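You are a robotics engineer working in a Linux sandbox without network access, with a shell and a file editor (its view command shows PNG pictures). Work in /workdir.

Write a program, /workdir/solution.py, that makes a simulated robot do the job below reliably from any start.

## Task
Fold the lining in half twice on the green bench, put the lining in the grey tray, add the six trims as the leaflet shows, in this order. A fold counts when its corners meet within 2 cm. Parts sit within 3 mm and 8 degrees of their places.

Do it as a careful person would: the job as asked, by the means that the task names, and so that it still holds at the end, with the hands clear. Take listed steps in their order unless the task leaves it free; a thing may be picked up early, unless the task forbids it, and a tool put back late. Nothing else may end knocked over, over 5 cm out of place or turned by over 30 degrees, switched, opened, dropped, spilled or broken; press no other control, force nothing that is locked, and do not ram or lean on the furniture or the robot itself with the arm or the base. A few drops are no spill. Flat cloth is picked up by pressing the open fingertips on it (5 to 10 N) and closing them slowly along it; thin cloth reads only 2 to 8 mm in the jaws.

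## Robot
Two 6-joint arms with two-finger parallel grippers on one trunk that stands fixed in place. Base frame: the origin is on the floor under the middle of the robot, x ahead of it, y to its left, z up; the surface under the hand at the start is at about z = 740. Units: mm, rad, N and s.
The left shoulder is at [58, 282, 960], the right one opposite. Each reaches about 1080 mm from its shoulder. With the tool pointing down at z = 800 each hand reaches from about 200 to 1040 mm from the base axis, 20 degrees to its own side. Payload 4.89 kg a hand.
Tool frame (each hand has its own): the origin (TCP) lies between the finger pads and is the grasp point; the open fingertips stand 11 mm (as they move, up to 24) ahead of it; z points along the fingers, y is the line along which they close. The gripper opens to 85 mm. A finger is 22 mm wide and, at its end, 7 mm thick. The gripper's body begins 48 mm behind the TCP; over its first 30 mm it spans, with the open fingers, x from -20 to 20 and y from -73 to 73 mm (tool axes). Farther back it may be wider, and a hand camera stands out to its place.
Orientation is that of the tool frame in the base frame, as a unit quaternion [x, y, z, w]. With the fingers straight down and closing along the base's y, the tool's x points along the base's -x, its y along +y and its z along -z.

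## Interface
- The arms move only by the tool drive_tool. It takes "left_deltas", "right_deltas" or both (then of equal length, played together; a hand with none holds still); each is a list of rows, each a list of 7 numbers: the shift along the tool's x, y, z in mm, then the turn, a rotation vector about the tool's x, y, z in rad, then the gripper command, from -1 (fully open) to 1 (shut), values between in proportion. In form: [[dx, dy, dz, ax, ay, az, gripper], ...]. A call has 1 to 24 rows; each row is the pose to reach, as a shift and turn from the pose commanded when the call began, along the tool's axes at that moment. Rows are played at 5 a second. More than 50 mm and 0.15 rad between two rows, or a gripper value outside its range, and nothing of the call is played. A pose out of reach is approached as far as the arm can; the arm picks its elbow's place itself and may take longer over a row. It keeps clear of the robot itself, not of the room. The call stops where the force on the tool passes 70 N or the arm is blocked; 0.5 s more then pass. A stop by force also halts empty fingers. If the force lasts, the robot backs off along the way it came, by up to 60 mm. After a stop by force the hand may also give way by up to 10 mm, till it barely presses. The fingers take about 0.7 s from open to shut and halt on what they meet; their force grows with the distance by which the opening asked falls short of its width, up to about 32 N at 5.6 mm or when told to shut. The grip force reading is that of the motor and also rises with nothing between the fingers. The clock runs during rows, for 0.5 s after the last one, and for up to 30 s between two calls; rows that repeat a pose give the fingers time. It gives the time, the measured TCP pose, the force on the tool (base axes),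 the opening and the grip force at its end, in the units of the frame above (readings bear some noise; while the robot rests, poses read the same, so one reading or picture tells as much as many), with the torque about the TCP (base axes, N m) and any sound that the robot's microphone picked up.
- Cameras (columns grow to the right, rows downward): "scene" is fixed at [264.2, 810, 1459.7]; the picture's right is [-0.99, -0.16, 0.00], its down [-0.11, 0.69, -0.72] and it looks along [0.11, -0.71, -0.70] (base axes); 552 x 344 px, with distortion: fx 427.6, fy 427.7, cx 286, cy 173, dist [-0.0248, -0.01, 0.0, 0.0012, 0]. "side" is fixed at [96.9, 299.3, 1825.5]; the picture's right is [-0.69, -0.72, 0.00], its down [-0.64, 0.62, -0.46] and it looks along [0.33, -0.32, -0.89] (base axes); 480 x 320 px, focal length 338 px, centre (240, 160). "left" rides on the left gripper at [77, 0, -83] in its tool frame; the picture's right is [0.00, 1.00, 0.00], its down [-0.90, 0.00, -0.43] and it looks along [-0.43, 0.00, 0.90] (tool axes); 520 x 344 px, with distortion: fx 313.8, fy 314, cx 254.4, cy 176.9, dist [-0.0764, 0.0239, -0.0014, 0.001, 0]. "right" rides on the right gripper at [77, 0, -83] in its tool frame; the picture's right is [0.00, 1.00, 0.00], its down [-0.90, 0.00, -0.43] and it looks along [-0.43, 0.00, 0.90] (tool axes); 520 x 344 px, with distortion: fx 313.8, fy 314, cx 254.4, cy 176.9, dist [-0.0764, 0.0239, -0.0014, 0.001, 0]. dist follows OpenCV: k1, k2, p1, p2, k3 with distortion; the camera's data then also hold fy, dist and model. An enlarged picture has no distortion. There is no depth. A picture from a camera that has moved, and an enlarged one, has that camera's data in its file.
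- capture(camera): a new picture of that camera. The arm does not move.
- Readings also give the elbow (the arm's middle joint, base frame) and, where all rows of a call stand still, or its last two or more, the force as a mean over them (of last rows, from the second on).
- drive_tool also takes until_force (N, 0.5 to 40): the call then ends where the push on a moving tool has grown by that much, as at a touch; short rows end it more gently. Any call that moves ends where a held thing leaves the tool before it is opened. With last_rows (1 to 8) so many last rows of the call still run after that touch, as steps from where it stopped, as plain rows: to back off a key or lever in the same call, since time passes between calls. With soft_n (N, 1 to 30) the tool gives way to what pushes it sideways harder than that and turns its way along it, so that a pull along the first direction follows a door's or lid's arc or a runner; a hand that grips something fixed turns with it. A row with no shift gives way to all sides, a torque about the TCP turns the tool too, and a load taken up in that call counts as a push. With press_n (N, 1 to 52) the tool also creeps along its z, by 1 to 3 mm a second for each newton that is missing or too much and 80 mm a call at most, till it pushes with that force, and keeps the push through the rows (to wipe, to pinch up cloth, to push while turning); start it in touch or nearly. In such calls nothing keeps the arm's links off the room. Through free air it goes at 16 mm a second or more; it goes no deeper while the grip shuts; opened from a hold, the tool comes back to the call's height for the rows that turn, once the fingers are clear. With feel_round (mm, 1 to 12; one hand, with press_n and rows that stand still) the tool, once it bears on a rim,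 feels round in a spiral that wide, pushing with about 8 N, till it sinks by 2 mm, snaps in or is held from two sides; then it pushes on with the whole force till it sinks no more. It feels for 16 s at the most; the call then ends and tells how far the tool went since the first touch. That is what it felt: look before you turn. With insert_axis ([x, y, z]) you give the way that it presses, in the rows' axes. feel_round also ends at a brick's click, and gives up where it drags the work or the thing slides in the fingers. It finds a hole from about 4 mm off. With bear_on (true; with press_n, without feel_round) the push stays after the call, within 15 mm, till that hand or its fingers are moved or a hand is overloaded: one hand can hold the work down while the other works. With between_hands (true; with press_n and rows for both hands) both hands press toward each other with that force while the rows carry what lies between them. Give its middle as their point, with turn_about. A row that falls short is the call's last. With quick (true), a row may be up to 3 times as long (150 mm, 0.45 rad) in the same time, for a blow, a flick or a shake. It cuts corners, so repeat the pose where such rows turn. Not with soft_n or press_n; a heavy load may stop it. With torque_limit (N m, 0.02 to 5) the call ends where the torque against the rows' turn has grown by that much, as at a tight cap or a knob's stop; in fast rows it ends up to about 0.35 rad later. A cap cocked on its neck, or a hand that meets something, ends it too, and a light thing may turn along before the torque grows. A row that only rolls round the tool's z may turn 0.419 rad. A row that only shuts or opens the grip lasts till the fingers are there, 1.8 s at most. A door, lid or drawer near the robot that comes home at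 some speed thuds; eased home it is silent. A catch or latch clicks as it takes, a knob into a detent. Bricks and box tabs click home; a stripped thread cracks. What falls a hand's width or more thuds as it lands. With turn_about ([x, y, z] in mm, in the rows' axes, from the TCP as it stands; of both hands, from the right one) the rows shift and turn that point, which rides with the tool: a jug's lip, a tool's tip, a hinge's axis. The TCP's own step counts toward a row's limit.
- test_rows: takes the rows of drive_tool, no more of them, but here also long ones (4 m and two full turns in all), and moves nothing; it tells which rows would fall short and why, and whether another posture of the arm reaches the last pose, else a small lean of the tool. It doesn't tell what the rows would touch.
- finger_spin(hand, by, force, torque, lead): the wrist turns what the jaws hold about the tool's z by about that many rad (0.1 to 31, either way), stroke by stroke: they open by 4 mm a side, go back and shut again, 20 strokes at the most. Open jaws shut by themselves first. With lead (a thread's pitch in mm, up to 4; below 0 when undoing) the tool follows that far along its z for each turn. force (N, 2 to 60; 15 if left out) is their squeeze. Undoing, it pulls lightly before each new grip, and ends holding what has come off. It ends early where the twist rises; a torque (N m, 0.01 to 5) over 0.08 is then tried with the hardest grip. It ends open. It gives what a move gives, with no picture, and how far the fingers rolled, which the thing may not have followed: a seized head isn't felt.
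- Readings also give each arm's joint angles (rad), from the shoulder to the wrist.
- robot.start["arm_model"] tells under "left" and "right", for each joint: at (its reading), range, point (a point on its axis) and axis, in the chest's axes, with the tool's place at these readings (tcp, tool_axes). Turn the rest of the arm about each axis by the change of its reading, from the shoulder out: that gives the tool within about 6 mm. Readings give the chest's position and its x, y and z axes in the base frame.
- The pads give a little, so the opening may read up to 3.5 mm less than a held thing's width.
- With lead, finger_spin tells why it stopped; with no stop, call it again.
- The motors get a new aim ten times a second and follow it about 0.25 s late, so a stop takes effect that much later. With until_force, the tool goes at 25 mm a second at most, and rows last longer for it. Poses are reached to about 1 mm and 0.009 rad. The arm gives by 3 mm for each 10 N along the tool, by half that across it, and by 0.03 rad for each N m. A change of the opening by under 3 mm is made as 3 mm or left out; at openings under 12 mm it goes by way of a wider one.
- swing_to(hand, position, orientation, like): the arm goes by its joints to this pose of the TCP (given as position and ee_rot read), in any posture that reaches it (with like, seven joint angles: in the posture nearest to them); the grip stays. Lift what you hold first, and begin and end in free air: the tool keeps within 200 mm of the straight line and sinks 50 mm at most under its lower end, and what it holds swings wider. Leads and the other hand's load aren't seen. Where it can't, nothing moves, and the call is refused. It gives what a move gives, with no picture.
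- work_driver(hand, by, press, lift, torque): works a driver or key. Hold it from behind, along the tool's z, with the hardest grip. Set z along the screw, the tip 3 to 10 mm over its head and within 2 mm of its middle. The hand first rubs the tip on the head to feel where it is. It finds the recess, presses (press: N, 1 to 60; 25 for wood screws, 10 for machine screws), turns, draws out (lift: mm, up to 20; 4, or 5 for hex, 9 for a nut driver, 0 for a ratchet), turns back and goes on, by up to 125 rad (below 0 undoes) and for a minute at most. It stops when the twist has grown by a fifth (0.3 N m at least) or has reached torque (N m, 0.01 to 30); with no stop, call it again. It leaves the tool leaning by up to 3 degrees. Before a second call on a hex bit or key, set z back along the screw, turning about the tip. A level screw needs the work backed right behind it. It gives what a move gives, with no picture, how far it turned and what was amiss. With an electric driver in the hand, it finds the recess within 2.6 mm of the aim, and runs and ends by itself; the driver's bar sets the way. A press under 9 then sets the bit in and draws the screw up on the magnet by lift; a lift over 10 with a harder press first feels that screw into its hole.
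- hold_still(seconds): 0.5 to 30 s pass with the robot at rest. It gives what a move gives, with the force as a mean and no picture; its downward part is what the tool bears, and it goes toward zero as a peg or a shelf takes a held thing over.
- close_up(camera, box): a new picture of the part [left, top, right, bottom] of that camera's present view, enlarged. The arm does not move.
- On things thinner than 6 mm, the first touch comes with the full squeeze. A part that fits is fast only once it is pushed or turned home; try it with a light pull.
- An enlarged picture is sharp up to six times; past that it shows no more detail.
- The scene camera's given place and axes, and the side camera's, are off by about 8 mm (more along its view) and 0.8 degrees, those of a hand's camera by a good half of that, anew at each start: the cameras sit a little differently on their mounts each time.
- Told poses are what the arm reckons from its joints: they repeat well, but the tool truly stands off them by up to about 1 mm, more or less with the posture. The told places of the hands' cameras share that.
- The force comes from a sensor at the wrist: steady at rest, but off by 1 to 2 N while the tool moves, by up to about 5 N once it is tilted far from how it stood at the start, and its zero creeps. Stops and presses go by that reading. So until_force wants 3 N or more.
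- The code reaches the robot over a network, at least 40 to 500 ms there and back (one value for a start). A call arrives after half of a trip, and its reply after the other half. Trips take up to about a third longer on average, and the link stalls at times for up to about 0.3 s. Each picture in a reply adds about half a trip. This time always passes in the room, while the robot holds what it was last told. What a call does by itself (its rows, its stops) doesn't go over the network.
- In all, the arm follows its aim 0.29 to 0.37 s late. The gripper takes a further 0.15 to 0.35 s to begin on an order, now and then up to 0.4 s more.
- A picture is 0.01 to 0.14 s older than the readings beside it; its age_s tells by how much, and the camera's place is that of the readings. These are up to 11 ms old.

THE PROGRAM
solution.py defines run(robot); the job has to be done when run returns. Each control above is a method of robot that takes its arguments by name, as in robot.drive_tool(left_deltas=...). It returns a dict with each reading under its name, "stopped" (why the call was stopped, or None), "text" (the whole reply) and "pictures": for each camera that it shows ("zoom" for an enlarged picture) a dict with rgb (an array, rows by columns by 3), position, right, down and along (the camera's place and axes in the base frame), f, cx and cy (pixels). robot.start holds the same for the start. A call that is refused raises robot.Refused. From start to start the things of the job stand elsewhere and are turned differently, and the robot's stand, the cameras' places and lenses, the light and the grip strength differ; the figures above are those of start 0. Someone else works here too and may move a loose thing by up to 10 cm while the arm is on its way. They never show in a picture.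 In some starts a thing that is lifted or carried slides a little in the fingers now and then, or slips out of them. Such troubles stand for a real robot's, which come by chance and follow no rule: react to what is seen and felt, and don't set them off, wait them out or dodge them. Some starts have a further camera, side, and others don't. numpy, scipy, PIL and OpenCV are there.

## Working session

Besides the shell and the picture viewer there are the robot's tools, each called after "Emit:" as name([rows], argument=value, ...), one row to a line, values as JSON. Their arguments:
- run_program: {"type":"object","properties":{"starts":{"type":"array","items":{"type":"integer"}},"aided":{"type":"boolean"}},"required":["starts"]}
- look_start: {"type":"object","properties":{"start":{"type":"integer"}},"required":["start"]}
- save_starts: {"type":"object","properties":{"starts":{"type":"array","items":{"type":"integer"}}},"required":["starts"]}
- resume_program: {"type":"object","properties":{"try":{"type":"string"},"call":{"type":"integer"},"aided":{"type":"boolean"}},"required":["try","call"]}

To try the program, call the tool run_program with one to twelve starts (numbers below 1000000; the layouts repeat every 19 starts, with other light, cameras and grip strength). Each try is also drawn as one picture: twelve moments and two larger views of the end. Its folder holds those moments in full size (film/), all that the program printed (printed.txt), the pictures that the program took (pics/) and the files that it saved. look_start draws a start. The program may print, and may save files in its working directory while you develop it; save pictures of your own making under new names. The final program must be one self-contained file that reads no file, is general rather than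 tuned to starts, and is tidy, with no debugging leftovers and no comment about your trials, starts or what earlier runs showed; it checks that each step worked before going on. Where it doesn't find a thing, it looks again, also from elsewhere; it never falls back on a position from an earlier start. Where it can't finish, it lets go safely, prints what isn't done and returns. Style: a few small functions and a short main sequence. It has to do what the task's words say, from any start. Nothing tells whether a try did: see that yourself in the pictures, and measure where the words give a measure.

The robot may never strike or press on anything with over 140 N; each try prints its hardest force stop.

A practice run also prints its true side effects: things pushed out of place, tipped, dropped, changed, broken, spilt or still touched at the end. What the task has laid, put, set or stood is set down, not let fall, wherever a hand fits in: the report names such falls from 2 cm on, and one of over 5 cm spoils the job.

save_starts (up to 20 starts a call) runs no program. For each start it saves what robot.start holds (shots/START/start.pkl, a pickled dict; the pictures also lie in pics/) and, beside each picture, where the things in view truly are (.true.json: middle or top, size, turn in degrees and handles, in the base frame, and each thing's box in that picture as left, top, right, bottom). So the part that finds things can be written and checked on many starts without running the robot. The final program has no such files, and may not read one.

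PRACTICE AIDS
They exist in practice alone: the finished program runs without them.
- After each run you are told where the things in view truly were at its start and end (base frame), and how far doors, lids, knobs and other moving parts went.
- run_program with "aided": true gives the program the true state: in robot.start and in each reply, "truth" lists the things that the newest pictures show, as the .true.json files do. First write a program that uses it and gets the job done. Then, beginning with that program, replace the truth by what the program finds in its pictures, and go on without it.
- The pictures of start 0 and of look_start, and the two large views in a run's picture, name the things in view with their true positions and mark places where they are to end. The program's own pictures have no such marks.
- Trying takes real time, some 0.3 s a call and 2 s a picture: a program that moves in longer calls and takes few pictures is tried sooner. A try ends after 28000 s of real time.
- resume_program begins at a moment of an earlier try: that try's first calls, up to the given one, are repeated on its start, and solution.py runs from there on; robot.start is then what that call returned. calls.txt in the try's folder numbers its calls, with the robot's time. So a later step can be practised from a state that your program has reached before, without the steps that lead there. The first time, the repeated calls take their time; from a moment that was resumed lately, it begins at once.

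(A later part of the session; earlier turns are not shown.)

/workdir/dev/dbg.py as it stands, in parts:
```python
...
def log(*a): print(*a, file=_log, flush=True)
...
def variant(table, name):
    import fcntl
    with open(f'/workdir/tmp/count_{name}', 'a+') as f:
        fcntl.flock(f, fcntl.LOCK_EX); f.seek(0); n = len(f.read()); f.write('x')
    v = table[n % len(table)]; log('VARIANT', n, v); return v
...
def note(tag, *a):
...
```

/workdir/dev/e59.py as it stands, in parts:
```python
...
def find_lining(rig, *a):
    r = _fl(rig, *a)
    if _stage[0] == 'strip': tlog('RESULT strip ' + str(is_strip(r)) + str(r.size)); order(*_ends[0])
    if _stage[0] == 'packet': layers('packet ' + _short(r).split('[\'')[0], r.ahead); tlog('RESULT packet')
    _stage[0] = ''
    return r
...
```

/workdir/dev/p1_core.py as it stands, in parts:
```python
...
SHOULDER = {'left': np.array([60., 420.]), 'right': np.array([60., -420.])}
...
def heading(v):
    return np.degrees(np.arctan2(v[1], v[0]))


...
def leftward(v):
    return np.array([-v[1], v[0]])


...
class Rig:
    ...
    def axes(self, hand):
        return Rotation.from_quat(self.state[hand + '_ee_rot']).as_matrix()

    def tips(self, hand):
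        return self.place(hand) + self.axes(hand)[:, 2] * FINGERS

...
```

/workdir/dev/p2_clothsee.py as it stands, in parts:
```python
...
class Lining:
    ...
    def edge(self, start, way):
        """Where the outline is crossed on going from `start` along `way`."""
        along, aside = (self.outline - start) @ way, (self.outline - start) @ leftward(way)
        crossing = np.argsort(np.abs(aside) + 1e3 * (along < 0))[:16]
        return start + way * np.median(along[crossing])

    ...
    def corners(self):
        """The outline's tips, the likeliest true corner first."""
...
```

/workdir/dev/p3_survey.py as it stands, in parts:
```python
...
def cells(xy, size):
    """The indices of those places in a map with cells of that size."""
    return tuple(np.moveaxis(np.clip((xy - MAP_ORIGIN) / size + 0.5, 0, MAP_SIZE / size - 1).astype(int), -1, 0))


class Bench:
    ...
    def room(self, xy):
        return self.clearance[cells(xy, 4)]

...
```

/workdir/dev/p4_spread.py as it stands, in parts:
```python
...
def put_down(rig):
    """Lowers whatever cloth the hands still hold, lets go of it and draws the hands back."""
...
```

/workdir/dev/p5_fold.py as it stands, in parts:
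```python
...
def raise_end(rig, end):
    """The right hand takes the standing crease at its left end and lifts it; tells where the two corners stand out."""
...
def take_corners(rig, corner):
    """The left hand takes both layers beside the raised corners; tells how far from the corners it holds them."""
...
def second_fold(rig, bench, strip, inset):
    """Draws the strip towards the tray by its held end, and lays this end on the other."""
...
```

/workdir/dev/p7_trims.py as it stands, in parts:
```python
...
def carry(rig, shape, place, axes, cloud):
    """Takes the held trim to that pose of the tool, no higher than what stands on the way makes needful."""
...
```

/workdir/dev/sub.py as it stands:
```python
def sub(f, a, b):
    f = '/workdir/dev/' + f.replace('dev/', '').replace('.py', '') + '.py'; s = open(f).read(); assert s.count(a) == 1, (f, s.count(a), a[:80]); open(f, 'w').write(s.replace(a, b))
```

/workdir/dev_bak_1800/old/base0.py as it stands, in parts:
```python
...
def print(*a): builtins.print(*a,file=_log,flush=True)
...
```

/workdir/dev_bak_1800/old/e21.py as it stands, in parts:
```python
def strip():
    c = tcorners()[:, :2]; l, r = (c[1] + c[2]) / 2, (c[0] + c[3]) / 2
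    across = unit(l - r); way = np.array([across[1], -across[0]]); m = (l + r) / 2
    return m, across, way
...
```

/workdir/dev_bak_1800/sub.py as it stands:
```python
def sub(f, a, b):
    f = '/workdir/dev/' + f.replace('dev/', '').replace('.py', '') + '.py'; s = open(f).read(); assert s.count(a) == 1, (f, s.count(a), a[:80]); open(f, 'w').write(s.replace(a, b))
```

```bash
cd /workdir; cat > tmp/reg.py <<'E'
import glob,re,numpy as np,ast,sys
np.set_printoptions(precision=2,suppress=True,linewidth=170)
rows=[];names=[]
V=lambda s:np.array(s.replace(',',' ').split(),float)
for d in sorted(glob.glob('runs/08[2-7]_start*')):
    t=open(d+'/log.txt').read()
    tails=re.findall(r'NOTE tail \[([^\]]*)\] ([-\d.e]+) ([\d.]+) \[([^\]]*)\] (\d+)',t)
    p=re.search(r'LAY packet.*?\((\S+)\) \((\S+)\) \((\S+)\) = (\d+)',t)
    o=re.search(r'ORDER (\[.*?\])',t)
    if len(tails)<2 or not p or not o: continue
    if sorted(ast.literal_eval(o[1])[:2]) not in ([0,1],[2,3]): continue
    c=re.findall(r'NOTE corner \[([^\]]*)\] (\d+) (\d+) \[([^\]]*)\]',t)[-1]; rel=V(c[0])-V(c[3])
    tr=re.findall(r'LAY tray.*?\((\S+)\) \((\S+)\) \((\S+)\) = (\d+)',t)
    rows.append([float(tails[1][1]),float(tails[1][2]),*V(tails[1][3]),*rel,int(c[2]),*V(p[1]),*V(p[2]),*V(p[3]),int(p[4]),*(np.r_[V(tr[-1][0]),V(tr[-1][1]),V(tr[-1][2]),int(tr[-1][3])] if tr else [np.nan]*7)]); names.append(d[5:])
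R=np.array(rows); lab='head width insx insy relx rely relz parted'.split()
print(len(R),'mean',R.mean(0)[:15],'\nsd',R.std(0)[:15]); print('tray',np.nanmean(R[:,15:],0),np.nanstd(R[:,15:],0))
mx=(R[:,10]+R[:,12]-R[:,8])/2; my=(R[:,11]+R[:,13]-R[:,9])/2
for n,y in (('x',mx),('y',my)):
    print(n,y.mean().round(1),y.std().round(1),{l:round(np.corrcoef(R[:,k],y)[0,1],2) for k,l in enumerate(lab)})
    for ks in ([0],[4],[0,4],[0,1,4]):
        A=np.c_[np.ones(len(R)),R[:,ks]-R[:,ks].mean(0)]; b=np.linalg.lstsq(A,y,rcond=None)[0]; print('   ',ks,b,(y-A@b).std().round(1))
for k in np.argsort(R[:,4])[:10]: print(names[k],R[k,:15])
E
python3 tmp/reg.py
```

```text
55 mean [  10.99  110.71   29.97   21.13   68.79   60.67 -113.09    0.31    1.76   -3.89   -4.51   -2.07    0.53   -1.44    9.55] 
sd [5.01 2.24 0.36 0.73 5.92 3.43 3.43 2.02 2.51 2.8  6.58 4.64 5.2  4.33 4.99]
tray [ 2.4   0.98 -3.27  1.29  4.24  9.8  14.78] [2.49 2.4  6.42 4.26 5.32 7.45 6.81]
x -2.9 5.0 {'head': np.float64(-0.43), 'width': np.float64(-0.5), 'insx': np.float64(-0.07), 'insy': np.float64(-0.18), 'relx': np.float64(0.32), 'rely': np.float64(-0.45), 'relz': np.float64(0.48), 'parted': np.float64(0.3)}
    [0] [-2.87 -0.43] 4.6
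    [4] [-2.87  0.27] 4.8
    [0, 4] [-2.87 -0.38  0.19] 4.4
    [0, 1, 4] [-2.87 -0.3  -1.09  0.24] 3.7
y 0.2 4.2 {'head': np.float64(-0.4), 'width': np.float64(-0.49), 'insx': np.float64(-0.07), 'insy': np.float64(-0.16), 'relx': np.float64(0.18), 'rely': np.float64(-0.39), 'relz': np.float64(0.38), 'parted': np.float64(0.25)}
    [0] [ 0.19 -0.33] 3.8
    [4] [0.19 0.13] 4.1
    [0, 4] [ 0.19 -0.31  0.06] 3.8
    [0, 1, 4] [ 0.19 -0.25 -0.86  0.1 ] 3.3
082_start559 [  13.5   111.62   29.8    20.2    50.8    61.2  -122.5     0.      0.     -4.     -6.     -2.     -3.     -4.      7.  ]
083_start564 [  18.53  111.62   30.3    20.8    55.3    65.6  -118.8     2.      0.     -5.    -12.     -2.     -4.     -5.     12.  ]
084_start586 [  16.97  111.22   30.4    21.1    56.     66.2  -117.9     0.     -1.     -5.    -15.     -7.     -7.     -5.     17.  ]
086_start597 [  11.32  111.45   30.1    20.2    57.5    61.3  -119.8     0.      1.     -2.      0.      1.      3.      0.      4.  ]
087_start605 [  12.89  113.81   29.7    20.8    57.8    64.4  -120.      0.     -1.     -1.     -8.     -1.     -2.     -1.      8.  ]
082_start554 [  11.09  109.61   29.9    21.2    58.6    60.7  -116.9     0.      5.     -3.    -30.    -13.     -6.    -11.     36.  ]
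084_start578 [  17.32  113.56   29.7    21.6    58.9    68.3  -117.6     0.     -2.     -9.    -18.    -17.     -9.    -11.     24.  ]
082_start551 [  17.85  110.61   30.8    21.     60.2    61.9  -117.8     0.      1.      1.     -9.     -1.     -6.      0.      9.  ]
086_start590 [   6.4   106.71   29.5    21.8    61.5    64.5  -109.7     0.      1.     -6.      5.      4.      8.      2.     11.  ]
086_start600 [   5.27  101.41   29.6    21.6    62.2    60.4  -105.2    15.      6.     -5.     11.      4.     13.      7.     14.  ]
```

```bash
cd /workdir; cat > tmp/ed.py <<'E'
from sub import sub
# pulls that jam
sub('p3_survey', """        self.scopes = np.array(""", """        self.longest = 200.     # pull that may start near the shoulder, where the fingertips can judder
        self.scopes = np.array(""")
sub('p3_survey', """        beyond = end + 40 * (end - start) / np.linalg.norm(end - start, axis=-1, keepdims=True)
        way = np.min([self.scopes[cells(start + (end - start) * share, 10)] for share in (0.3, 0.65, 1)], 0)
        return (self.scopes[cells(start, 10)] > 30) & (way > 60) & (self.room(beyond) > 5) & \\
            (np.linalg.norm(end - SHOULDER['right'], axis=-1) > 220)""",
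"""        length, out, out_at_end = (np.linalg.norm(a - b, axis=-1) for a, b in
                                   ((end, start), (start, SHOULDER['right']), (end, SHOULDER['right'])))
        way = np.min([self.scopes[cells(start + (end - start) * share, 10)] for share in (0.3, 0.65, 1)], 0)
        free = (self.scopes[cells(start, 10)] > 30) & (way > 60) & (self.room(end + 40 * (end - start) / length[..., None]) > 5)
        return free & (out_at_end > 220) & ((out > 400) | (length < self.longest))""")
sub('p4_spread', """        except Failed:
            put_down(rig)
        lining = find""", """        except Failed:
            bench.longest = max(bench.longest * 0.36, 45)
            put_down(rig)
        lining = find""")
sub('p4_spread', "for _ in range(26):", "for _ in range(40):")
# second fold
sub('p5_fold', """    \"\"\"The left hand takes both layers beside the raised corners; tells how far from the corners it holds them.\"\"\"""",
 """    \"\"\"The left hand takes both layers beside the raised corners.\"\"\"""")
sub('p5_fold', "    return np.abs((corner - rig.tips('left')) @ rig.axes('left'))[[0, 2]]\n", "")
sub('p5_fold', "def second_fold(rig, bench, strip, inset):", "def second_fold(rig, bench, strip):")
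sub('p5_fold', """    x = strip.edge(strip.middle, strip.ahead)[0] - inset[0]
    tail = np.array([x + inset[0], np.clip(-200, *bench.site[1] + [-40, 35])])
""", """    def goal():
        \"\"\"Where the left fingertips let go: a wider hold is nearer to the corners, and a slanting tail swings back.\"\"\"
        spare, slant = np.clip(width - 111, -8, 8), heading(ahead)
        return corner + ahead * (spare + 0.3 * slant - 34) + leftward(ahead) * (0.8 * spare + 0.25 * slant + 24.5)

    tail = np.array([strip.edge(strip.middle, strip.ahead)[0], np.clip(-200, *bench.site[1] + [-40, 35])])
    x = tail[0] - 30
""")
sub('p5_fold', "tips(corner - [inset[0], -inset[1]], 12, 180, t, ahead)", "tips(corner - [30, -21], 12, 180, t, ahead)")
sub('p5_fold', """        goal = corner - ahead * (inset[0] + 2.5) + back * (inset[1] + 6)
        note('tail', corner, heading(ahead), width, inset, trail)
        carry(*[tips(goal + back""", """        note('tail', corner, heading(ahead), width, np.array([30., 21.]), trail)
        carry(*[tips(goal() + back""")
sub('p5_fold', "tips(goal - back * way", "tips(goal() - back * way")
sub('p8_main', """    packet = find_lining(rig, second_fold(rig, bench, strip, take_corners(rig, raise_end(rig, end))))""",
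"""    take_corners(rig, raise_end(rig, end))
    packet = find_lining(rig, second_fold(rig, bench, strip))""")
E
PYTHONPATH=dev python3 tmp/ed.py
cat > dev/e64.py <<'E'
_ml = middle_line; _fw = folding_ways; _sk = [0, 0]
def folding_ways(lining): return _fw(lining)[::-1]
def middle_line(lining, ahead):
    e = _ml(lining, ahead)
    return e and {'left': e['left'] + _sk[0] * ahead, 'right': e['right'] + _sk[1] * ahead}
def add_trim(*a): pass
_run3 = run
def run(robot):
    _sk[:] = variant([(-1, 6), (1, 10), (-3, 4)], 'e64'); _run3(robot)
E
dev/mk e59 e64
```

```text
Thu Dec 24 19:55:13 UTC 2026
checked 1632 lines DUPLICATES {'first_fold', 'middle_line', 'folding_ways', 'second_fold', 'survey', 'note', 'find_lining', 'add_trim', 'run'}
```

Emit:
run_program(starts=[715,734,753,772,791,810,829,848,867], aided=true)

```text
start 715: the program ran to its end; ended at 381 s after 178 calls; force stops 0; side effects: none; picture: runs/091_start715/film.png
truly, at the start (base frame, mm): lining middle [437.0, -505.0, 757.0], its own corners [[404.0, -528.0, 741.0], [350.0, -473.0, 741.0], [394.0, -463.0, 773.0], [513.0, -596.0, 741.0]], 28% lying open; green bench top [670.0, 75.0, 740.0], turned 90.0 degrees; grey tray top [410.0, 120.0, 746.0], turned -90.0 degrees; small webbing roll middle [490.0, 392.0, 761.0], turned 176.0 degrees; small thread cone middle [588.0, 473.0, 759.0], turned -164.0 degrees; zip tape roll middle [501.0, 302.0, 764.0], turned 120.0 degrees; wound bobbin middle [412.0, 380.0, 755.0], turned -90.0 degrees; wound bobbin middle [409.0, 332.0, 755.0], turned 83.0 degrees; strap buckle middle [327.0, 366.0, 759.0], turned 7.0 degrees; trims board middle [465.0, 340.0, 747.0], turned -90.0 degrees; grey tray middle [470.0, 120.0, 774.0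], turned -90.0 degrees; tray leaflet middle [740.0, -60.0, 873.0], turned -90.0 degrees
truly, at the end (base frame, mm): lining middle [412.0, 116.0, 749.0], its own corners [[488.0, 47.0, 747.0], [493.0, 53.0, 749.0], [480.0, 34.0, 749.0], [489.0, 46.0, 748.0]], 26% lying open; green bench top [670.0, 75.0, 740.0], turned 90.0 degrees; grey tray top [410.0, 120.0, 746.0], turned -90.0 degrees; small webbing roll middle [490.0, 392.0, 761.0], turned 176.0 degrees; small thread cone middle [588.0, 473.0, 759.0], turned -164.0 degrees; zip tape roll middle [501.0, 302.0, 764.0], turned 120.0 degrees; wound bobbin middle [412.0, 380.0, 755.0], turned -90.0 degrees; wound bobbin middle [409.0, 332.0, 755.0], turned 83.0 degrees; strap buckle middle [327.0, 366.0, 759.0], turned 7.0 degrees; grey tray middle [470.0, 120.0, 774.0], turned -90.0 degrees; trims board middle [465.0, 340.0, 747.0], turned -90.0 degrees; tray leaflet middle [740.0, -60.0, 873.0], turned -90.0 degrees

start 734: the program ran to its end; ended at 316 s after 178 calls; force stops 0; side effects: none; picture: runs/091_start734/film.png
truly, at the start (base frame, mm): lining middle [437.0, -505.0, 757.0], its own corners [[404.0, -528.0, 741.0], [350.0, -473.0, 741.0], [394.0, -463.0, 773.0], [513.0, -596.0, 741.0]], 28% lying open; green bench top [670.0, 75.0, 740.0], turned 90.0 degrees; grey tray top [410.0, 120.0, 746.0], turned -90.0 degrees; small webbing roll middle [490.0, 392.0, 761.0], turned 176.0 degrees; small thread cone middle [588.0, 473.0, 759.0], turned -164.0 degrees; zip tape roll middle [501.0, 302.0, 764.0], turned 120.0 degrees; wound bobbin middle [412.0, 380.0, 755.0], turned -90.0 degrees; wound bobbin middle [409.0, 332.0, 755.0], turned 83.0 degrees; strap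 buckle middle [327.0, 366.0, 759.0], turned 7.0 degrees; grey tray middle [470.0, 120.0, 774.0], turned -90.0 degrees; tray leaflet middle [740.0, -60.0, 873.0], turned -90.0 degrees; trims board middle [465.0, 340.0, 747.0], turned -90.0 degrees
truly, at the end (base frame, mm): lining middle [414.0, 110.0, 750.0], its own corners [[473.0, 12.0, 756.0], [487.0, 44.0, 750.0], [475.0, 33.0, 749.0], [476.0, 31.0, 748.0]], 27% lying open; green bench top [670.0, 75.0, 740.0], turned 90.0 degrees; grey tray top [410.0, 120.0, 746.0], turned -90.0 degrees; small webbing roll middle [490.0, 392.0, 761.0], turned 176.0 degrees; small thread cone middle [588.0, 473.0, 759.0], turned -164.0 degrees; zip tape roll middle [501.0, 302.0, 764.0], turned 120.0 degrees; wound bobbin middle [412.0, 380.0, 755.0], turned -90.0 degrees; wound bobbin middle [409.0, 332.0, 755.0], turned 83.0 degrees; strap buckle middle [327.0, 366.0, 759.0], turned 7.0 degrees; grey tray middle [470.0, 120.0, 774.0], turned -90.0 degrees; trims board middle [465.0, 340.0, 747.0], turned -90.0 degrees; tray leaflet middle [740.0, -60.0, 873.0], turned -90.0 degrees

start 753: the program ran to its end; ended at 310 s after 178 calls; force stops 0; side effects: none; picture: runs/091_start753/film.png
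truly, at the start (base frame, mm): lining middle [437.0, -505.0, 757.0], its own corners [[404.0, -528.0, 741.0], [350.0, -473.0, 741.0], [394.0, -463.0, 773.0], [513.0, -596.0, 741.0]], 28% lying open; green bench top [670.0, 75.0, 740.0], turned 90.0 degrees; grey tray top [410.0, 120.0, 746.0], turned -90.0 degrees; small webbing roll middle [490.0, 392.0, 761.0], turned 176.0 degrees; small thread cone middle [588.0, 473.0, 759.0], turned -164.0 degrees; zip tape roll middle [501.0, 302.0, 764.0], turned 120.0 degrees; wound bobbin middle [412.0, 380.0, 755.0], turned -90.0 degrees; wound bobbin middle [409.0, 332.0, 755.0], turned 84.0 degrees; strap buckle middle [327.0, 366.0, 759.0], turned 7.0 degrees; grey tray middle [470.0, 120.0, 774.0], turned -90.0 degrees; tray leaflet middle [740.0, -60.0, 873.0], turned -90.0 degrees; roll of pouch cloth middle [904.0, -450.0, 782.0], turned -180.0 degrees; trims board middle [465.0, 340.0, 747.0], turned -90.0 degrees; roll of pouch cloth middle [1019.0, -460.0, 790.0], turned -180.0 degrees
truly, at the end (base frame, mm): lining middle [410.0, 111.0, 749.0], its own corners [[467.0, 18.0, 747.0], [485.0, 55.0, 750.0], [466.0, 20.0, 749.0], [474.0, 27.0, 748.0]], 27% lying open; green bench top [670.0, 75.0, 740.0], turned 90.0 degrees; grey tray top [410.0, 120.0, 746.0], turned -90.0 degrees; small webbing roll middle [490.0, 392.0, 761.0], turned 176.0 degrees; small thread cone middle [588.0, 473.0, 759.0], turned -164.0 degrees; zip tape roll middle [501.0, 302.0, 764.0], turned 120.0 degrees; wound bobbin middle [412.0, 380.0, 755.0], turned -90.0 degrees; wound bobbin middle [409.0, 332.0, 755.0], turned 84.0 degrees; strap buckle middle [327.0, 366.0, 759.0], turned 7.0 degrees; grey tray middle [470.0,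 120.0, 774.0], turned -90.0 degrees; trims board middle [465.0, 340.0, 747.0], turned -90.0 degrees; tray leaflet middle [740.0, -60.0, 873.0], turned -90.0 degrees

start 772: the program ran to its end; ended at 303 s after 154 calls; force stops 0; side effects: none; picture: runs/091_start772/film.png
truly, at the start (base frame, mm): lining middle [437.0, -505.0, 757.0], its own corners [[404.0, -528.0, 741.0], [350.0, -473.0, 741.0], [394.0, -463.0, 773.0], [513.0, -596.0, 741.0]], 28% lying open; green bench top [670.0, 75.0, 740.0], turned 90.0 degrees; grey tray top [410.0, 120.0, 746.0], turned -90.0 degrees; small webbing roll middle [490.0, 392.0, 761.0], turned 176.0 degrees; small thread cone middle [588.0, 473.0, 759.0], turned -164.0 degrees; zip tape roll middle [501.0, 302.0, 764.0], turned 120.0 degrees; wound bobbin middle [412.0, 380.0, 755.0], turned -90.0 degrees; wound bobbin middle [409.0, 332.0, 755.0], turned 84.0 degrees; strap buckle middle [327.0, 366.0, 759.0], turned 7.0 degrees; grey tray middle [470.0, 120.0, 774.0], turned -90.0 degrees; roll of pouch cloth middle [904.0, -450.0, 782.0], turned -180.0 degrees; trims board middle [465.0, 340.0, 747.0], turned -90.0 degrees; tray leaflet middle [740.0, -60.0, 873.0], turned -90.0 degrees; roll of pouch cloth middle [1019.0, -460.0, 790.0], turned -180.0 degrees
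truly, at the end (base frame, mm): lining middle [413.0, 110.0, 749.0], its own corners [[474.0, 20.0, 747.0], [485.0, 44.0, 750.0], [476.0, 27.0, 748.0], [479.0, 27.0, 748.0]], 27% lying open; green bench top [670.0, 75.0, 740.0], turned 90.0 degrees; grey tray top [410.0, 120.0, 746.0], turned -90.0 degrees; small webbing roll middle [490.0, 392.0, 761.0], turned 176.0 degrees; small thread cone middle [588.0, 473.0, 759.0], turned -164.0 degrees; zip tape roll middle [501.0, 302.0, 764.0], turned 120.0 degrees; wound bobbin middle [412.0, 380.0, 755.0], turned -90.0 degrees; wound bobbin middle [409.0, 332.0, 755.0], turned 84.0 degrees; strap buckle middle [327.0, 366.0, 759.0], turned 7.0 degrees; grey tray middle [470.0, 120.0, 774.0], turned -90.0 degrees; trims board middle [465.0, 340.0, 747.0], turned -90.0 degrees; tray leaflet middle [740.0, -60.0, 873.0], turned -90.0 degrees

start 791: the program ran to its end; ended at 261 s after 140 calls; force stops 0; side effects: none; picture: runs/091_start791/film.png
truly, at the start (base frame, mm): lining middle [437.0, -505.0, 757.0], its own corners [[404.0, -528.0, 741.0], [350.0, -473.0, 741.0], [394.0, -463.0, 773.0], [513.0, -596.0, 741.0]], 28% lying open; green bench top [670.0, 75.0, 740.0], turned 90.0 degrees; grey tray top [410.0, 120.0, 746.0], turned -90.0 degrees; small webbing roll middle [490.0, 392.0, 761.0], turned 176.0 degrees; small thread cone middle [588.0, 473.0, 759.0], turned -164.0 degrees; zip tape roll middle [501.0, 302.0, 764.0], turned 120.0 degrees; wound bobbin middle [412.0, 380.0, 755.0], turned -90.0 degrees; wound bobbin middle [409.0, 332.0, 755.0], turned 83.0 degrees; strap buckle middle [327.0, 366.0, 759.0], turned 7.0 degrees; tray leaflet middle [740.0, -60.0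, 873.0], turned -90.0 degrees; trims board middle [465.0, 340.0, 747.0], turned -90.0 degrees; grey tray middle [470.0, 120.0, 774.0], turned -90.0 degrees; roll of pouch cloth middle [904.0, -450.0, 782.0], turned -180.0 degrees; roll of pouch cloth middle [1019.0, -460.0, 790.0], turned -180.0 degrees
truly, at the end (base frame, mm): lining middle [422.0, -135.0, 746.0], its own corners [[492.0, -204.0, 741.0], [501.0, -171.0, 750.0], [496.0, -189.0, 743.0], [497.0, -204.0, 743.0]], 26% lying open; green bench top [670.0, 75.0, 740.0], turned 90.0 degrees; grey tray top [410.0, 120.0, 746.0], turned -90.0 degrees; small webbing roll middle [490.0, 392.0, 761.0], turned 176.0 degrees; small thread cone middle [588.0, 473.0, 759.0], turned -164.0 degrees; zip tape roll middle [501.0, 302.0, 764.0], turned 120.0 degrees; wound bobbin middle [412.0, 380.0, 755.0], turned -90.0 degrees; wound bobbin middle [409.0, 332.0, 755.0], turned 83.0 degrees; strap buckle middle [327.0, 366.0, 759.0], turned 7.0 degrees; tray leaflet middle [740.0, -60.0, 873.0], turned -90.0 degrees; grey tray middle [470.0, 120.0, 774.0], turned -90.0 degrees
Stopped, as the lining is not in the fingers. Not done: fold the lining, put it in the tray, add the webbing roll, add the thread cone, add the zip tape roll, add the bobbin, add the bobbin, add the buckle.

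start 810: the program ran to its end; ended at 167 s after 90 calls; force stops 0; side effects: none; picture: runs/091_start810/film.png
truly, at the start (base frame, mm): lining middle [437.0, -505.0, 757.0], its own corners [[404.0, -528.0, 741.0], [350.0, -473.0, 741.0], [394.0, -463.0, 773.0], [513.0, -596.0, 741.0]], 28% lying open; green bench top [670.0, 75.0, 740.0], turned 90.0 degrees; grey tray top [410.0, 120.0, 746.0], turned -90.0 degrees; small webbing roll middle [490.0, 392.0, 761.0], turned 176.0 degrees; small thread cone middle [588.0, 473.0, 759.0], turned -164.0 degrees; zip tape roll middle [501.0, 302.0, 764.0], turned 120.0 degrees; wound bobbin middle [412.0, 380.0, 755.0], turned -90.0 degrees; wound bobbin middle [409.0, 332.0, 755.0], turned 83.0 degrees; strap buckle middle [327.0, 366.0, 759.0], turned 7.0 degrees; grey tray middle [470.0, 120.0, 774.0], turned -90.0 degrees; tray leaflet middle [740.0, -60.0, 873.0], turned -90.0 degrees; trims board middle [465.0, 340.0, 747.0], turned -90.0 degrees; roll of pouch cloth middle [904.0, -450.0, 782.0], turned -180.0 degrees
truly, at the end (base frame, mm): lining middle [438.0, -224.0, 742.0], its own corners [[525.0, -376.0, 741.0], [505.0, -63.0, 741.0], [514.0, -73.0, 741.0], [494.0, -387.0, 742.0]], 50% lying open; green bench top [670.0, 75.0, 740.0], turned 90.0 degrees; grey tray top [410.0, 120.0, 746.0], turned -90.0 degrees; small webbing roll middle [490.0, 392.0, 761.0], turned 176.0 degrees; small thread cone middle [588.0, 473.0, 759.0], turned -164.0 degrees; zip tape roll middle [501.0, 302.0, 764.0], turned 120.0 degrees; wound bobbin middle [412.0, 380.0, 755.0], turned -90.0 degrees; wound bobbin middle [409.0, 332.0, 755.0], turned 83.0 degrees; strap buckle middle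 [327.0, 366.0, 759.0], turned 7.0 degrees; trims board middle [465.0, 340.0, 747.0], turned -90.0 degrees; grey tray middle [470.0, 120.0, 774.0], turned -90.0 degrees; tray leaflet middle [740.0, -60.0, 873.0], turned -90.0 degrees
Stopped, as the first fold has come out askew. Not done: fold the lining, put it in the tray, add the webbing roll, add the thread cone, add the zip tape roll, add the bobbin, add the bobbin, add the buckle.

start 829: the program ran to its end; ended at 351 s after 161 calls; force stops 0; side effects: none; picture: runs/091_start829/film.png
truly, at the start (base frame, mm): lining middle [437.0, -505.0, 757.0], its own corners [[404.0, -528.0, 741.0], [350.0, -473.0, 741.0], [394.0, -463.0, 773.0], [513.0, -596.0, 741.0]], 28% lying open; green bench top [670.0, 75.0, 740.0], turned 90.0 degrees; small webbing roll middle [490.0, 392.0, 761.0], turned 176.0 degrees; small thread cone middle [588.0, 473.0, 759.0], turned -164.0 degrees; zip tape roll middle [501.0, 302.0, 764.0], turned 120.0 degrees; wound bobbin middle [412.0, 380.0, 755.0], turned -90.0 degrees; wound bobbin middle [409.0, 332.0, 755.0], turned 84.0 degrees; strap buckle middle [327.0, 366.0, 759.0], turned 7.0 degrees; trims board middle [465.0, 340.0, 747.0], turned -90.0 degrees; grey tray middle [470.0, 120.0, 774.0], turned -90.0 degrees; roll of pouch cloth middle [904.0, -450.0, 782.0], turned -180.0 degrees; tray leaflet middle [740.0, -60.0, 873.0], turned -90.0 degrees
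truly, at the end (base frame, mm): lining middle [407.0, 95.0, 749.0], its own corners [[459.0, 1.0, 747.0], [484.0, 43.0, 747.0], [452.0, 1.0, 748.0], [460.0, 1.0, 748.0]], 28% lying open; green bench top [670.0, 75.0, 740.0], turned 90.0 degrees; grey tray top [410.0, 120.0, 746.0], turned -90.0 degrees; small webbing roll middle [490.0, 392.0, 761.0], turned 176.0 degrees; small thread cone middle [588.0, 473.0, 759.0], turned -164.0 degrees; zip tape roll middle [501.0, 302.0, 764.0], turned 120.0 degrees; wound bobbin middle [412.0, 380.0, 755.0], turned -90.0 degrees; wound bobbin middle [409.0, 332.0, 755.0], turned 84.0 degrees; strap buckle middle [327.0, 366.0, 759.0], turned 7.0 degrees; grey tray middle [470.0, 120.0, 774.0], turned -90.0 degrees; trims board middle [465.0, 340.0, 747.0], turned -90.0 degrees; tray leaflet middle [740.0, -60.0, 873.0], turned -90.0 degrees

start 848: the program ran to its end; ended at 184 s after 99 calls; force stops 0; side effects: none; picture: runs/091_start848/film.png
truly, at the start (base frame, mm): lining middle [437.0, -505.0, 757.0], its own corners [[404.0, -528.0, 741.0], [350.0, -473.0, 741.0], [394.0, -463.0, 773.0], [513.0, -596.0, 741.0]], 28% lying open; green bench top [670.0, 75.0, 740.0], turned 90.0 degrees; grey tray top [410.0, 120.0, 746.0], turned -90.0 degrees; small webbing roll middle [490.0, 392.0, 761.0], turned 176.0 degrees; small thread cone middle [588.0, 473.0, 759.0], turned -164.0 degrees; zip tape roll middle [501.0, 302.0, 764.0], turned 120.0 degrees; wound bobbin middle [412.0, 380.0, 755.0], turned -90.0 degrees; wound bobbin middle [409.0, 332.0, 755.0], turned 84.0 degrees; strap buckle middle [327.0, 366.0, 759.0], turned 7.0 degrees; trims board middle [465.0, 340.0, 747.0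], turned -90.0 degrees; roll of pouch cloth middle [904.0, -450.0, 782.0], turned -180.0 degrees; tray leaflet middle [740.0, -60.0, 873.0], turned -90.0 degrees; grey tray middle [470.0, 120.0, 774.0], turned -90.0 degrees
truly, at the end (base frame, mm): lining middle [438.0, -224.0, 742.0], its own corners [[524.0, -375.0, 741.0], [502.0, -62.0, 741.0], [514.0, -69.0, 741.0], [494.0, -386.0, 742.0]], 51% lying open; green bench top [670.0, 75.0, 740.0], turned 90.0 degrees; grey tray top [410.0, 120.0, 746.0], turned -90.0 degrees; small webbing roll middle [490.0, 392.0, 761.0], turned 176.0 degrees; small thread cone middle [588.0, 473.0, 759.0], turned -164.0 degrees; zip tape roll middle [501.0, 302.0, 764.0], turned 120.0 degrees; wound bobbin middle [412.0, 380.0, 755.0], turned -90.0 degrees; wound bobbin middle [409.0, 332.0, 755.0], turned 84.0 degrees; strap buckle middle [327.0, 366.0, 759.0], turned 7.0 degrees; trims board middle [465.0, 340.0, 747.0], turned -90.0 degrees; grey tray middle [470.0, 120.0, 774.0], turned -90.0 degrees; tray leaflet middle [740.0, -60.0, 873.0], turned -90.0 degrees
Stopped, as the first fold has come out askew. Not done: fold the lining, put it in the tray, add the webbing roll, add the thread cone, add the zip tape roll, add the bobbin, add the bobbin, add the buckle.

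start 867: the program ran to its end; ended at 171 s after 98 calls; force stops 0; side effects: none; picture: runs/091_start867/film.png
truly, at the start (base frame, mm): lining middle [437.0, -505.0, 757.0], its own corners [[404.0, -528.0, 741.0], [350.0, -473.0, 741.0], [394.0, -463.0, 773.0], [513.0, -596.0, 741.0]], 28% lying open; green bench top [670.0, 75.0, 740.0], turned 90.0 degrees; small webbing roll middle [490.0, 392.0, 761.0], turned 176.0 degrees; small thread cone middle [588.0, 473.0, 759.0], turned -164.0 degrees; zip tape roll middle [501.0, 302.0, 764.0], turned 120.0 degrees; wound bobbin middle [412.0, 380.0, 755.0], turned -90.0 degrees; wound bobbin middle [409.0, 332.0, 755.0], turned 83.0 degrees; strap buckle middle [327.0, 366.0, 759.0], turned 7.0 degrees; tray leaflet middle [740.0, -60.0, 873.0], turned -90.0 degrees; trims board middle [465.0, 340.0, 747.0], turned -90.0 degrees; grey tray middle [470.0, 120.0, 774.0], turned -90.0 degrees; roll of pouch cloth middle [904.0, -450.0, 782.0], turned -180.0 degrees
truly, at the end (base frame, mm): lining middle [438.0, -230.0, 742.0], its own corners [[525.0, -380.0, 741.0], [504.0, -67.0, 741.0], [512.0, -77.0, 741.0], [493.0, -390.0, 742.0]], 51% lying open; grey tray top [410.0, 120.0, 746.0], turned -90.0 degrees; small webbing roll middle [490.0, 392.0, 761.0], turned 176.0 degrees; small thread cone middle [588.0, 473.0, 759.0], turned -164.0 degrees; zip tape roll middle [501.0, 302.0, 764.0], turned 120.0 degrees; wound bobbin middle [412.0, 380.0, 755.0], turned -90.0 degrees; strap buckle middle [327.0, 366.0, 759.0], turned 7.0 degrees; trims board middle [465.0, 340.0, 747.0], turned -90.0 degrees; grey tray middle [470.0, 120.0, 774.0], turned -90.0 degrees; tray leaflet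 middle [740.0, -60.0, 873.0], turned -90.0 degrees
Stopped, as the first fold has come out askew. Not done: fold the lining, put it in the tray, add the webbing roll, add the thread cone, add the zip tape roll, add the bobbin, add the bobbin, add the buckle.
```

```bash
cd /workdir; cat > tmp/sk.py <<'E'
import re,glob,ast,sys,numpy as np
for f in sorted(glob.glob('runs/%s_start*/log.txt'%sys.argv[1])):
    t=open(f).read(); v=re.search(r'VARIANT \d+ (.*)',t); n=int(f.split('start')[1].split('/')[0])
    print(n,n%19,v[1] if v else '',len(re.findall('_pull  L',t)),'X'*t.count('slide FAILED'),end=' ')
    o=re.search(r'ORDER (\[.*?\])',t); s=re.search(r'RESULT strip (\w).*?(\[\[.*?\]\])',t)
    if o and s:
        o=ast.literal_eval(o[1]); c=np.array(ast.literal_eval(s[2]))[o]
        print('good' if sorted(o[:2]) in ([0,1],[2,3]) else 'wrong',s[1],'R',(c[1]-c[0])[:2],'L',(c[2]-c[3])[:2],end=' ')
    tl=re.findall(r'NOTE tail \[[^\]]*\] ([-\d.e]+) ([\d.]+)',t)
    if tl: print('h%.0f w%.0f'%tuple(map(float,tl[-1])),end=' ')
    L=re.findall(r'^LAY (packet|tray\d?).*?(\(\S+\) \(\S+\) \(\S+\)) = (\d+)',t,re.M)
    if L: print('|',L[0][1],'=',L[0][2],'|',*[l[2] for l in L[1:]],L[-1][1],end=' ')
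    print(*[l[:90] for l in re.findall(r'^(?!slide).*(?:FAILED|CRASH).*',t,re.M)[:1]])
E
python3 tmp/sk.py 091
```

```text
715 12 (-1, 6) 5  wrong T R [3 1] L [6 5] h20 w114 | (3,2) (-4,-9) (9,10) = 25 | 29 23 (1,-1) (-8,-13) (5,6) 
734 12 (-1, 6) 5  wrong T R [2 4] L [5 5] h9 w117 | (2,5) (-3,0) (10,14) = 18 | 38 35 (1,19) (0,21) (11,33) 
753 12 (-1, 6) 5  wrong T R [9 5] L [3 8] h27 w111 | (7,7) (3,9) (14,28) = 36 | 42 41 (6,10) (-1,2) (12,39) 
772 12 (-3, 4) 2  wrong T R [4 0] L [7 2] h16 w105 | (3,1) (-5,-5) (5,12) = 20 | 25 26 (5,7) (2,7) (10,25) 
791 12 (-3, 4) 6  wrong T R [4 0] L [5 6] h5 w123 second_fold FAILED the lining is not in the fingers
810 12 (1, 10) 3  wrong F R [-31 -11] L [  9 -10] fold_lining FAILED the first fold has come out askew
829 12 (-3, 4) 3  wrong T R [4 3] L [6 4] h22 w115 | (4,3) (0,-4) (10,12) = 25 | 57 52 (1,0) (-7,-2) (15,47) 
848 12 (1, 10) 4  wrong F R [-30 -11] L [12 -7] fold_lining FAILED the first fold has come out askew
867 12 (1, 10) 4  wrong F R [-32 -10] L [  8 -10] fold_lining FAILED the first fold has come out askew
```

```bash
cd /workdir && cat dev/tidy && wc -l dev/p*.py && cat dev/p4_spread.py
```

```text
#!/usr/bin/env python3
import glob,re,subprocess
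t=''.join(open(f).read() for f in sorted(glob.glob('/workdir/dev/p[0-9]_*.py')))
t=re.sub(r'^ *note\(.*\n','',t,flags=re.M).replace('except Failed as e:','except Failed:')
open('/workdir/solution.py','w').write(t)
subprocess.run('cd /workdir; python3 -m py_compile solution.py; python3 dev/check.py; python3 -m pyflakes solution.py 2>/dev/null; grep -n "note\\|log(\\|truth" solution.py; wc -l solution.py; md5sum solution.py; date',shell=True)
  351 dev/p1_core.py
  117 dev/p2_clothsee.py
  101 dev/p3_survey.py
  176 dev/p4_spread.py
  185 dev/p5_fold.py
  171 dev/p6_trimsee.py
  302 dev/p7_trims.py
   58 dev/p8_main.py
 1461 total


# ---------------------------------------------------------------- spreading the lining

SIGN = {'left': 1, 'right': -1}
INSET = 13.             # the lining is pinched this far from its edge


def slide(rig, start, end):
    """The right hand draws the cloth from `start` to `end` under its fingertips; briskly, as a long touch chatters."""
    axes = max((off_body('right', at(xy, BENCH), tool())[1] for xy in (start, (start + end) / 2, end)), key=lambda a: a[2, 2])
    rig.opening['right'] = 0
    rig.move({'right': [by_tips(at(start, BENCH + height), axes) for height in (160, 40)]})
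    rig.go('right', *by_tips(at(start, BENCH + 4 + 8 * abs(axes[2, 0])), axes), step=10)
    shares = [0] * 3 + [*np.linspace(0, 1, 2 + int(np.linalg.norm(end - start) / 13))]
    shifts = [at((end - start) * share, 0) for share in shares] + [at(end - start, 40)]
    rig.press({'right': [[*shift @ axes, 0, 0, 0, 0] for shift in shifts]}, 7)
    rig.shift(['right'], 40 * Z)


def opening_pull(bench, lining, pulled):
    """The start and end of the pull at a tip most likely to open the lining; tips near `pulled` have just had one."""
    options = []
    for corner in lining.corners():
        wanted = np.clip(260 - np.linalg.norm(corner.place - lining.centre), 50, 150) * (1.4 if lining.area < 55000 else 1)
        start = corner.place + (18 + wanted / 12) * unit(sum(corner.edges))
        fresh = 0.1 if min((np.linalg.norm(start - last) for last in pulled), default=99) < 45 else 1
        for swerve in range(-60, 61, 10):
            way = bearing(heading(unit(-sum(corner.edges)) + unit(corner.place - lining.centre)) + swerve)
            roomy = 1 + np.clip((bench.spot - lining.centre) @ way / 300, -0.5, 0.5)
            worth = fresh * roomy * np.cos(np.radians(swerve)) / (1 + corner.doubt / 3)
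            ends = start + np.arange(30, wanted + 1, 10)[:, None] * way
            options += [(-worth * np.linalg.norm(end - start), *start, *end) for end in ends[bench.allows(start, ends)]]
    if not options:
        raise Failed('no corner of the lining is within reach')
    return np.reshape(min(options)[1:], (2, 2))


def awkwardness(bench, middle, course, spare=0):
    """By how much the ends of the middle line lie outside the hands' easy reach, for a fold along `course`."""
    misses = [3 * (np.abs(course) - 50)]
    for hand, nearest in (('left', 300), ('right', 380)):
        xy = middle + SIGN[hand] * bearing(course + 90) * (SIDE / 2 - INSET)
        out = np.linalg.norm(xy - SHOULDER[hand], axis=-1)
        past_body = np.abs(xy @ leftward(SHOULDER[hand])) / out
        misses += [nearest - out, out - 850, 255 - past_body, 70 - bench.room(xy), bench.wall + 170 - xy[..., 1]]
    return np.maximum(np.add(misses, spare), 0).sum(0)


def tows(lining):
    """Pulls near the open lining's edge, which it follows like a trailer: their start, end and new middle, from its middle; and its turn."""
    for own in [np.roll([way * 0.86, share], k) for way in (1, -1) for share in np.linspace(-0.86, 0.86, 5) for k in (0, 1)]:
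        start, outline = np.c_[lining.ahead, lining.across] @ (own * lining.size / 2), lining.outline - lining.middle
        if cv2.pointPolygonTest(outline.astype(np.float32), start, True) < 14:
            continue
        radius = np.linalg.norm(start)
        for skew, length in product(range(-48, 49, 16), (30, 55, 85, 120, 170)):
            way = heading(start) - skew
            if ((outline - start) @ bearing(way)).max() < 45:
                fading = np.exp(-0.9 * (length - 8) * radius / (radius ** 2 + 122 ** 2))
                rest = 2 * np.degrees(np.arctan(np.tan(np.radians(skew / 2)) * fading))
                yield [start, start + length * bearing(way), start + (length - 8) * bearing(way) - radius * bearing(way + rest)], rest - skew


def towing_pull(bench, lining, ahead):
    """The start and end of the first of the fewest pulls that bring the lining within reach for a fold along `ahead`."""
    moves, turns = map(np.array, zip(*tows(lining)))
    middle, angle, spent, first, best = lining.middle[None], np.zeros(1), np.zeros(1), None, (np.inf, None)
    for _ in range(6):
        ways = middle[:, None, None] + turned(moves, angle[:, None, None])
        old, new = np.nonzero(bench.allows(ways[:, :, 0], ways[:, :, 1]) & (spent[:, None] + 12 < best[0]))
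        if not len(old):
            break
        middle, angle, first = ways[old, new, 2], angle[old] + turns[new], ways[0, new, :2] if first is None else first[old]
        rim = middle[:, None] + turned(lining.outline[::50] - lining.middle, angle[:, None])
        spent = spent[old] + 12 + 2 * np.maximum(15 - bench.room(rim).min(1), 0)
        cost = spent + awkwardness(bench, middle, half_turn(heading(ahead) + angle), 15)
        best = min(best, (cost.min(), first[cost.argmin()].tolist()), key=lambda option: option[0])
        order = np.argsort(spent)
        kept = order[np.unique(np.round(np.c_[middle / 25, angle / 5])[order], axis=0, return_index=True)[1]]
        middle, angle, spent, first = middle[kept], angle[kept], spent[kept], first[kept]
    return opening_pull(bench, lining, []) if best[1] is None else np.array(best[1])


def folding_ways(lining):
    """The directions for the first fold, the better one first: there the twill makes the inner layer fall short, so that it nests."""
    ways = sorted((lining.ahead, lining.across), key=lambda way: -lining.twill(bearing(heading(way) + 45)))
    return [bearing(half_turn(heading(way))) for way in ways]


def middle_line(lining, ahead):
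    """The ends of the middle line across `ahead`, each measured from a flat corner; None if the lining is too rumpled."""
    square = np.c_[ahead, leftward(ahead)]
    outline = (lining.outline - lining.middle) @ square
    half, ends = np.ptp(outline, axis=0) / 2, {}
    sharp = [(*(corner.place - lining.middle) @ square, 10 if corner.doubt > 1.2 else 20) for corner in lining.corners() if corner.doubt < 2.5]
    for hand in HANDS:
        marks = np.array([along for along, aside, skew in sharp if SIGN[hand] * aside > half[1] - skew - 4 and abs(along) > half[0] - skew])
        edge = outline[(np.abs(outline[:, 0]) < 50) & (SIGN[hand] * outline[:, 1] > 0), 1]
        if np.abs(2 * half - SIDE - 2).max() > 8 or not len(marks) or np.abs(edge).min() < half[1] - 12:
            return None
        along = np.average(marks - np.sign(marks) * (SIDE / 2 - 1.5), weights=np.exp((np.abs(marks) - SIDE / 2) / 6))
        ends[hand] = lining.edge(lining.middle + along * ahead, SIGN[hand] * leftward(ahead))
    return ends


def spread_out(rig, bench):
    """Pulls the lining flat and within reach, and tells the ends of its middle line. A tucked corner falls open in the fold."""
    lining, pulled, idle, towed = find_lining(rig, bench.spot), [], 0, 0
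    for _ in range(40):
        ways = folding_ways(lining)
        ahead = ways[idle > 4 and not middle_line(lining, ways[0]) and bool(middle_line(lining, ways[1]))]
        ends = middle_line(lining, ahead)
        if ends and awkwardness(bench, lining.middle, heading(ahead)) <= 3 * towed:
            return ends
        area, guess, towed = lining.area, lining.centre, towed + bool(ends)
        try:
            tow = ends or (idle % 2 and lining.area > 0.6 * SIDE ** 2)
            start, end = towing_pull(bench, lining, ahead) if tow else opening_pull(bench, lining, pulled[-2:])
            slide(rig, start, end)
            pulled, guess = pulled + [end], guess + (end - start) / 2
        except Failed:
            bench.longest = max(bench.longest * 0.36, 45)
            put_down(rig)
        lining = find_lining(rig, guess)
        idle = 0 if lining.area > area + 2500 else idle + (not ends)
    raise Failed('the lining could not be spread flat')


# ---------------------------------------------------------------- taking cloth

def pinch(rig, poses, opening, drift=0., first=7):
    """Presses the open fingertips on the cloth and closes them slowly along it; a pose is (place, axes).

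    With a drift of 1 or -1, one finger stays where it is and the other one goes all the way.
    """
    openings = [opening] * 6 + [*np.linspace(opening, 0, min(int(opening / 4) + 2, 16))[1:], 0, 0, 0]
    for force in (first, 10.5, 10.5):
        rig.opening.update(dict.fromkeys(poses, opening))
        for heights, step in (((200, 30) if force == first else (30,), 48), ((3,), 8)):
            rig.move({hand: [by_tips(at(xy, BENCH + h), axes) for h in heights] for hand, (xy, axes) in poses.items()}, step=step)
        rig.press({hand: [[0, drift * (opening - now) / 2, 0, 0, 0, 0, now] for now in openings] for hand in poses}, force)
        rig.grip(poses, 0, 0)
        note('pressed')
        poses = {hand: pose for hand, pose in poses.items() if rig.gap(hand) < 0.8}
        if not poses:
            return
        rig.shift(poses, 25 * Z)
    raise Failed('the lining could not be pinched up')


def holding(rig, hands):
    if min(rig.gap(hand) for hand in hands) < 0.8:
        raise Failed('the lining is not in the fingers')


def put_down(rig):
    """Lowers whatever cloth the hands still hold, lets go of it and draws the hands back."""
    shut = [hand for hand in HANDS if rig.opening[hand] < 15]
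    held = [hand for hand in shut if rig.gap(hand) > 0.8]
    drop = min((rig.tips(hand)[2] - BENCH - 15 for hand in held), default=0)
    with suppress(Failed):
        if drop > 80:
            rig.shift(held, -Z * (drop - 80), step=30)
        if drop > 3:
            rig.shift(held, -Z * min(drop, 80), until_force=5)
    with suppress(Failed):
        if shut:
            rig.grip(shut, 10, 20, 30, 30, 30)
    close = np.linalg.norm(rig.place('left') - rig.place('right')) < 260
    for hand, other in (HANDS, HANDS[::-1]):
        with suppress(Failed):
            if rig.place(hand)[2] < TRAVEL - 120:
                apart = unit((rig.place(hand) - rig.place(other)) * [1, 1, 0]) * 50 * close
                back = rig.place(hand) - 45 * rig.axes(hand)[:, 2]
                rig.move({hand: [(back, None), (back + apart + 50 * Z, None)]}, step=15)
```

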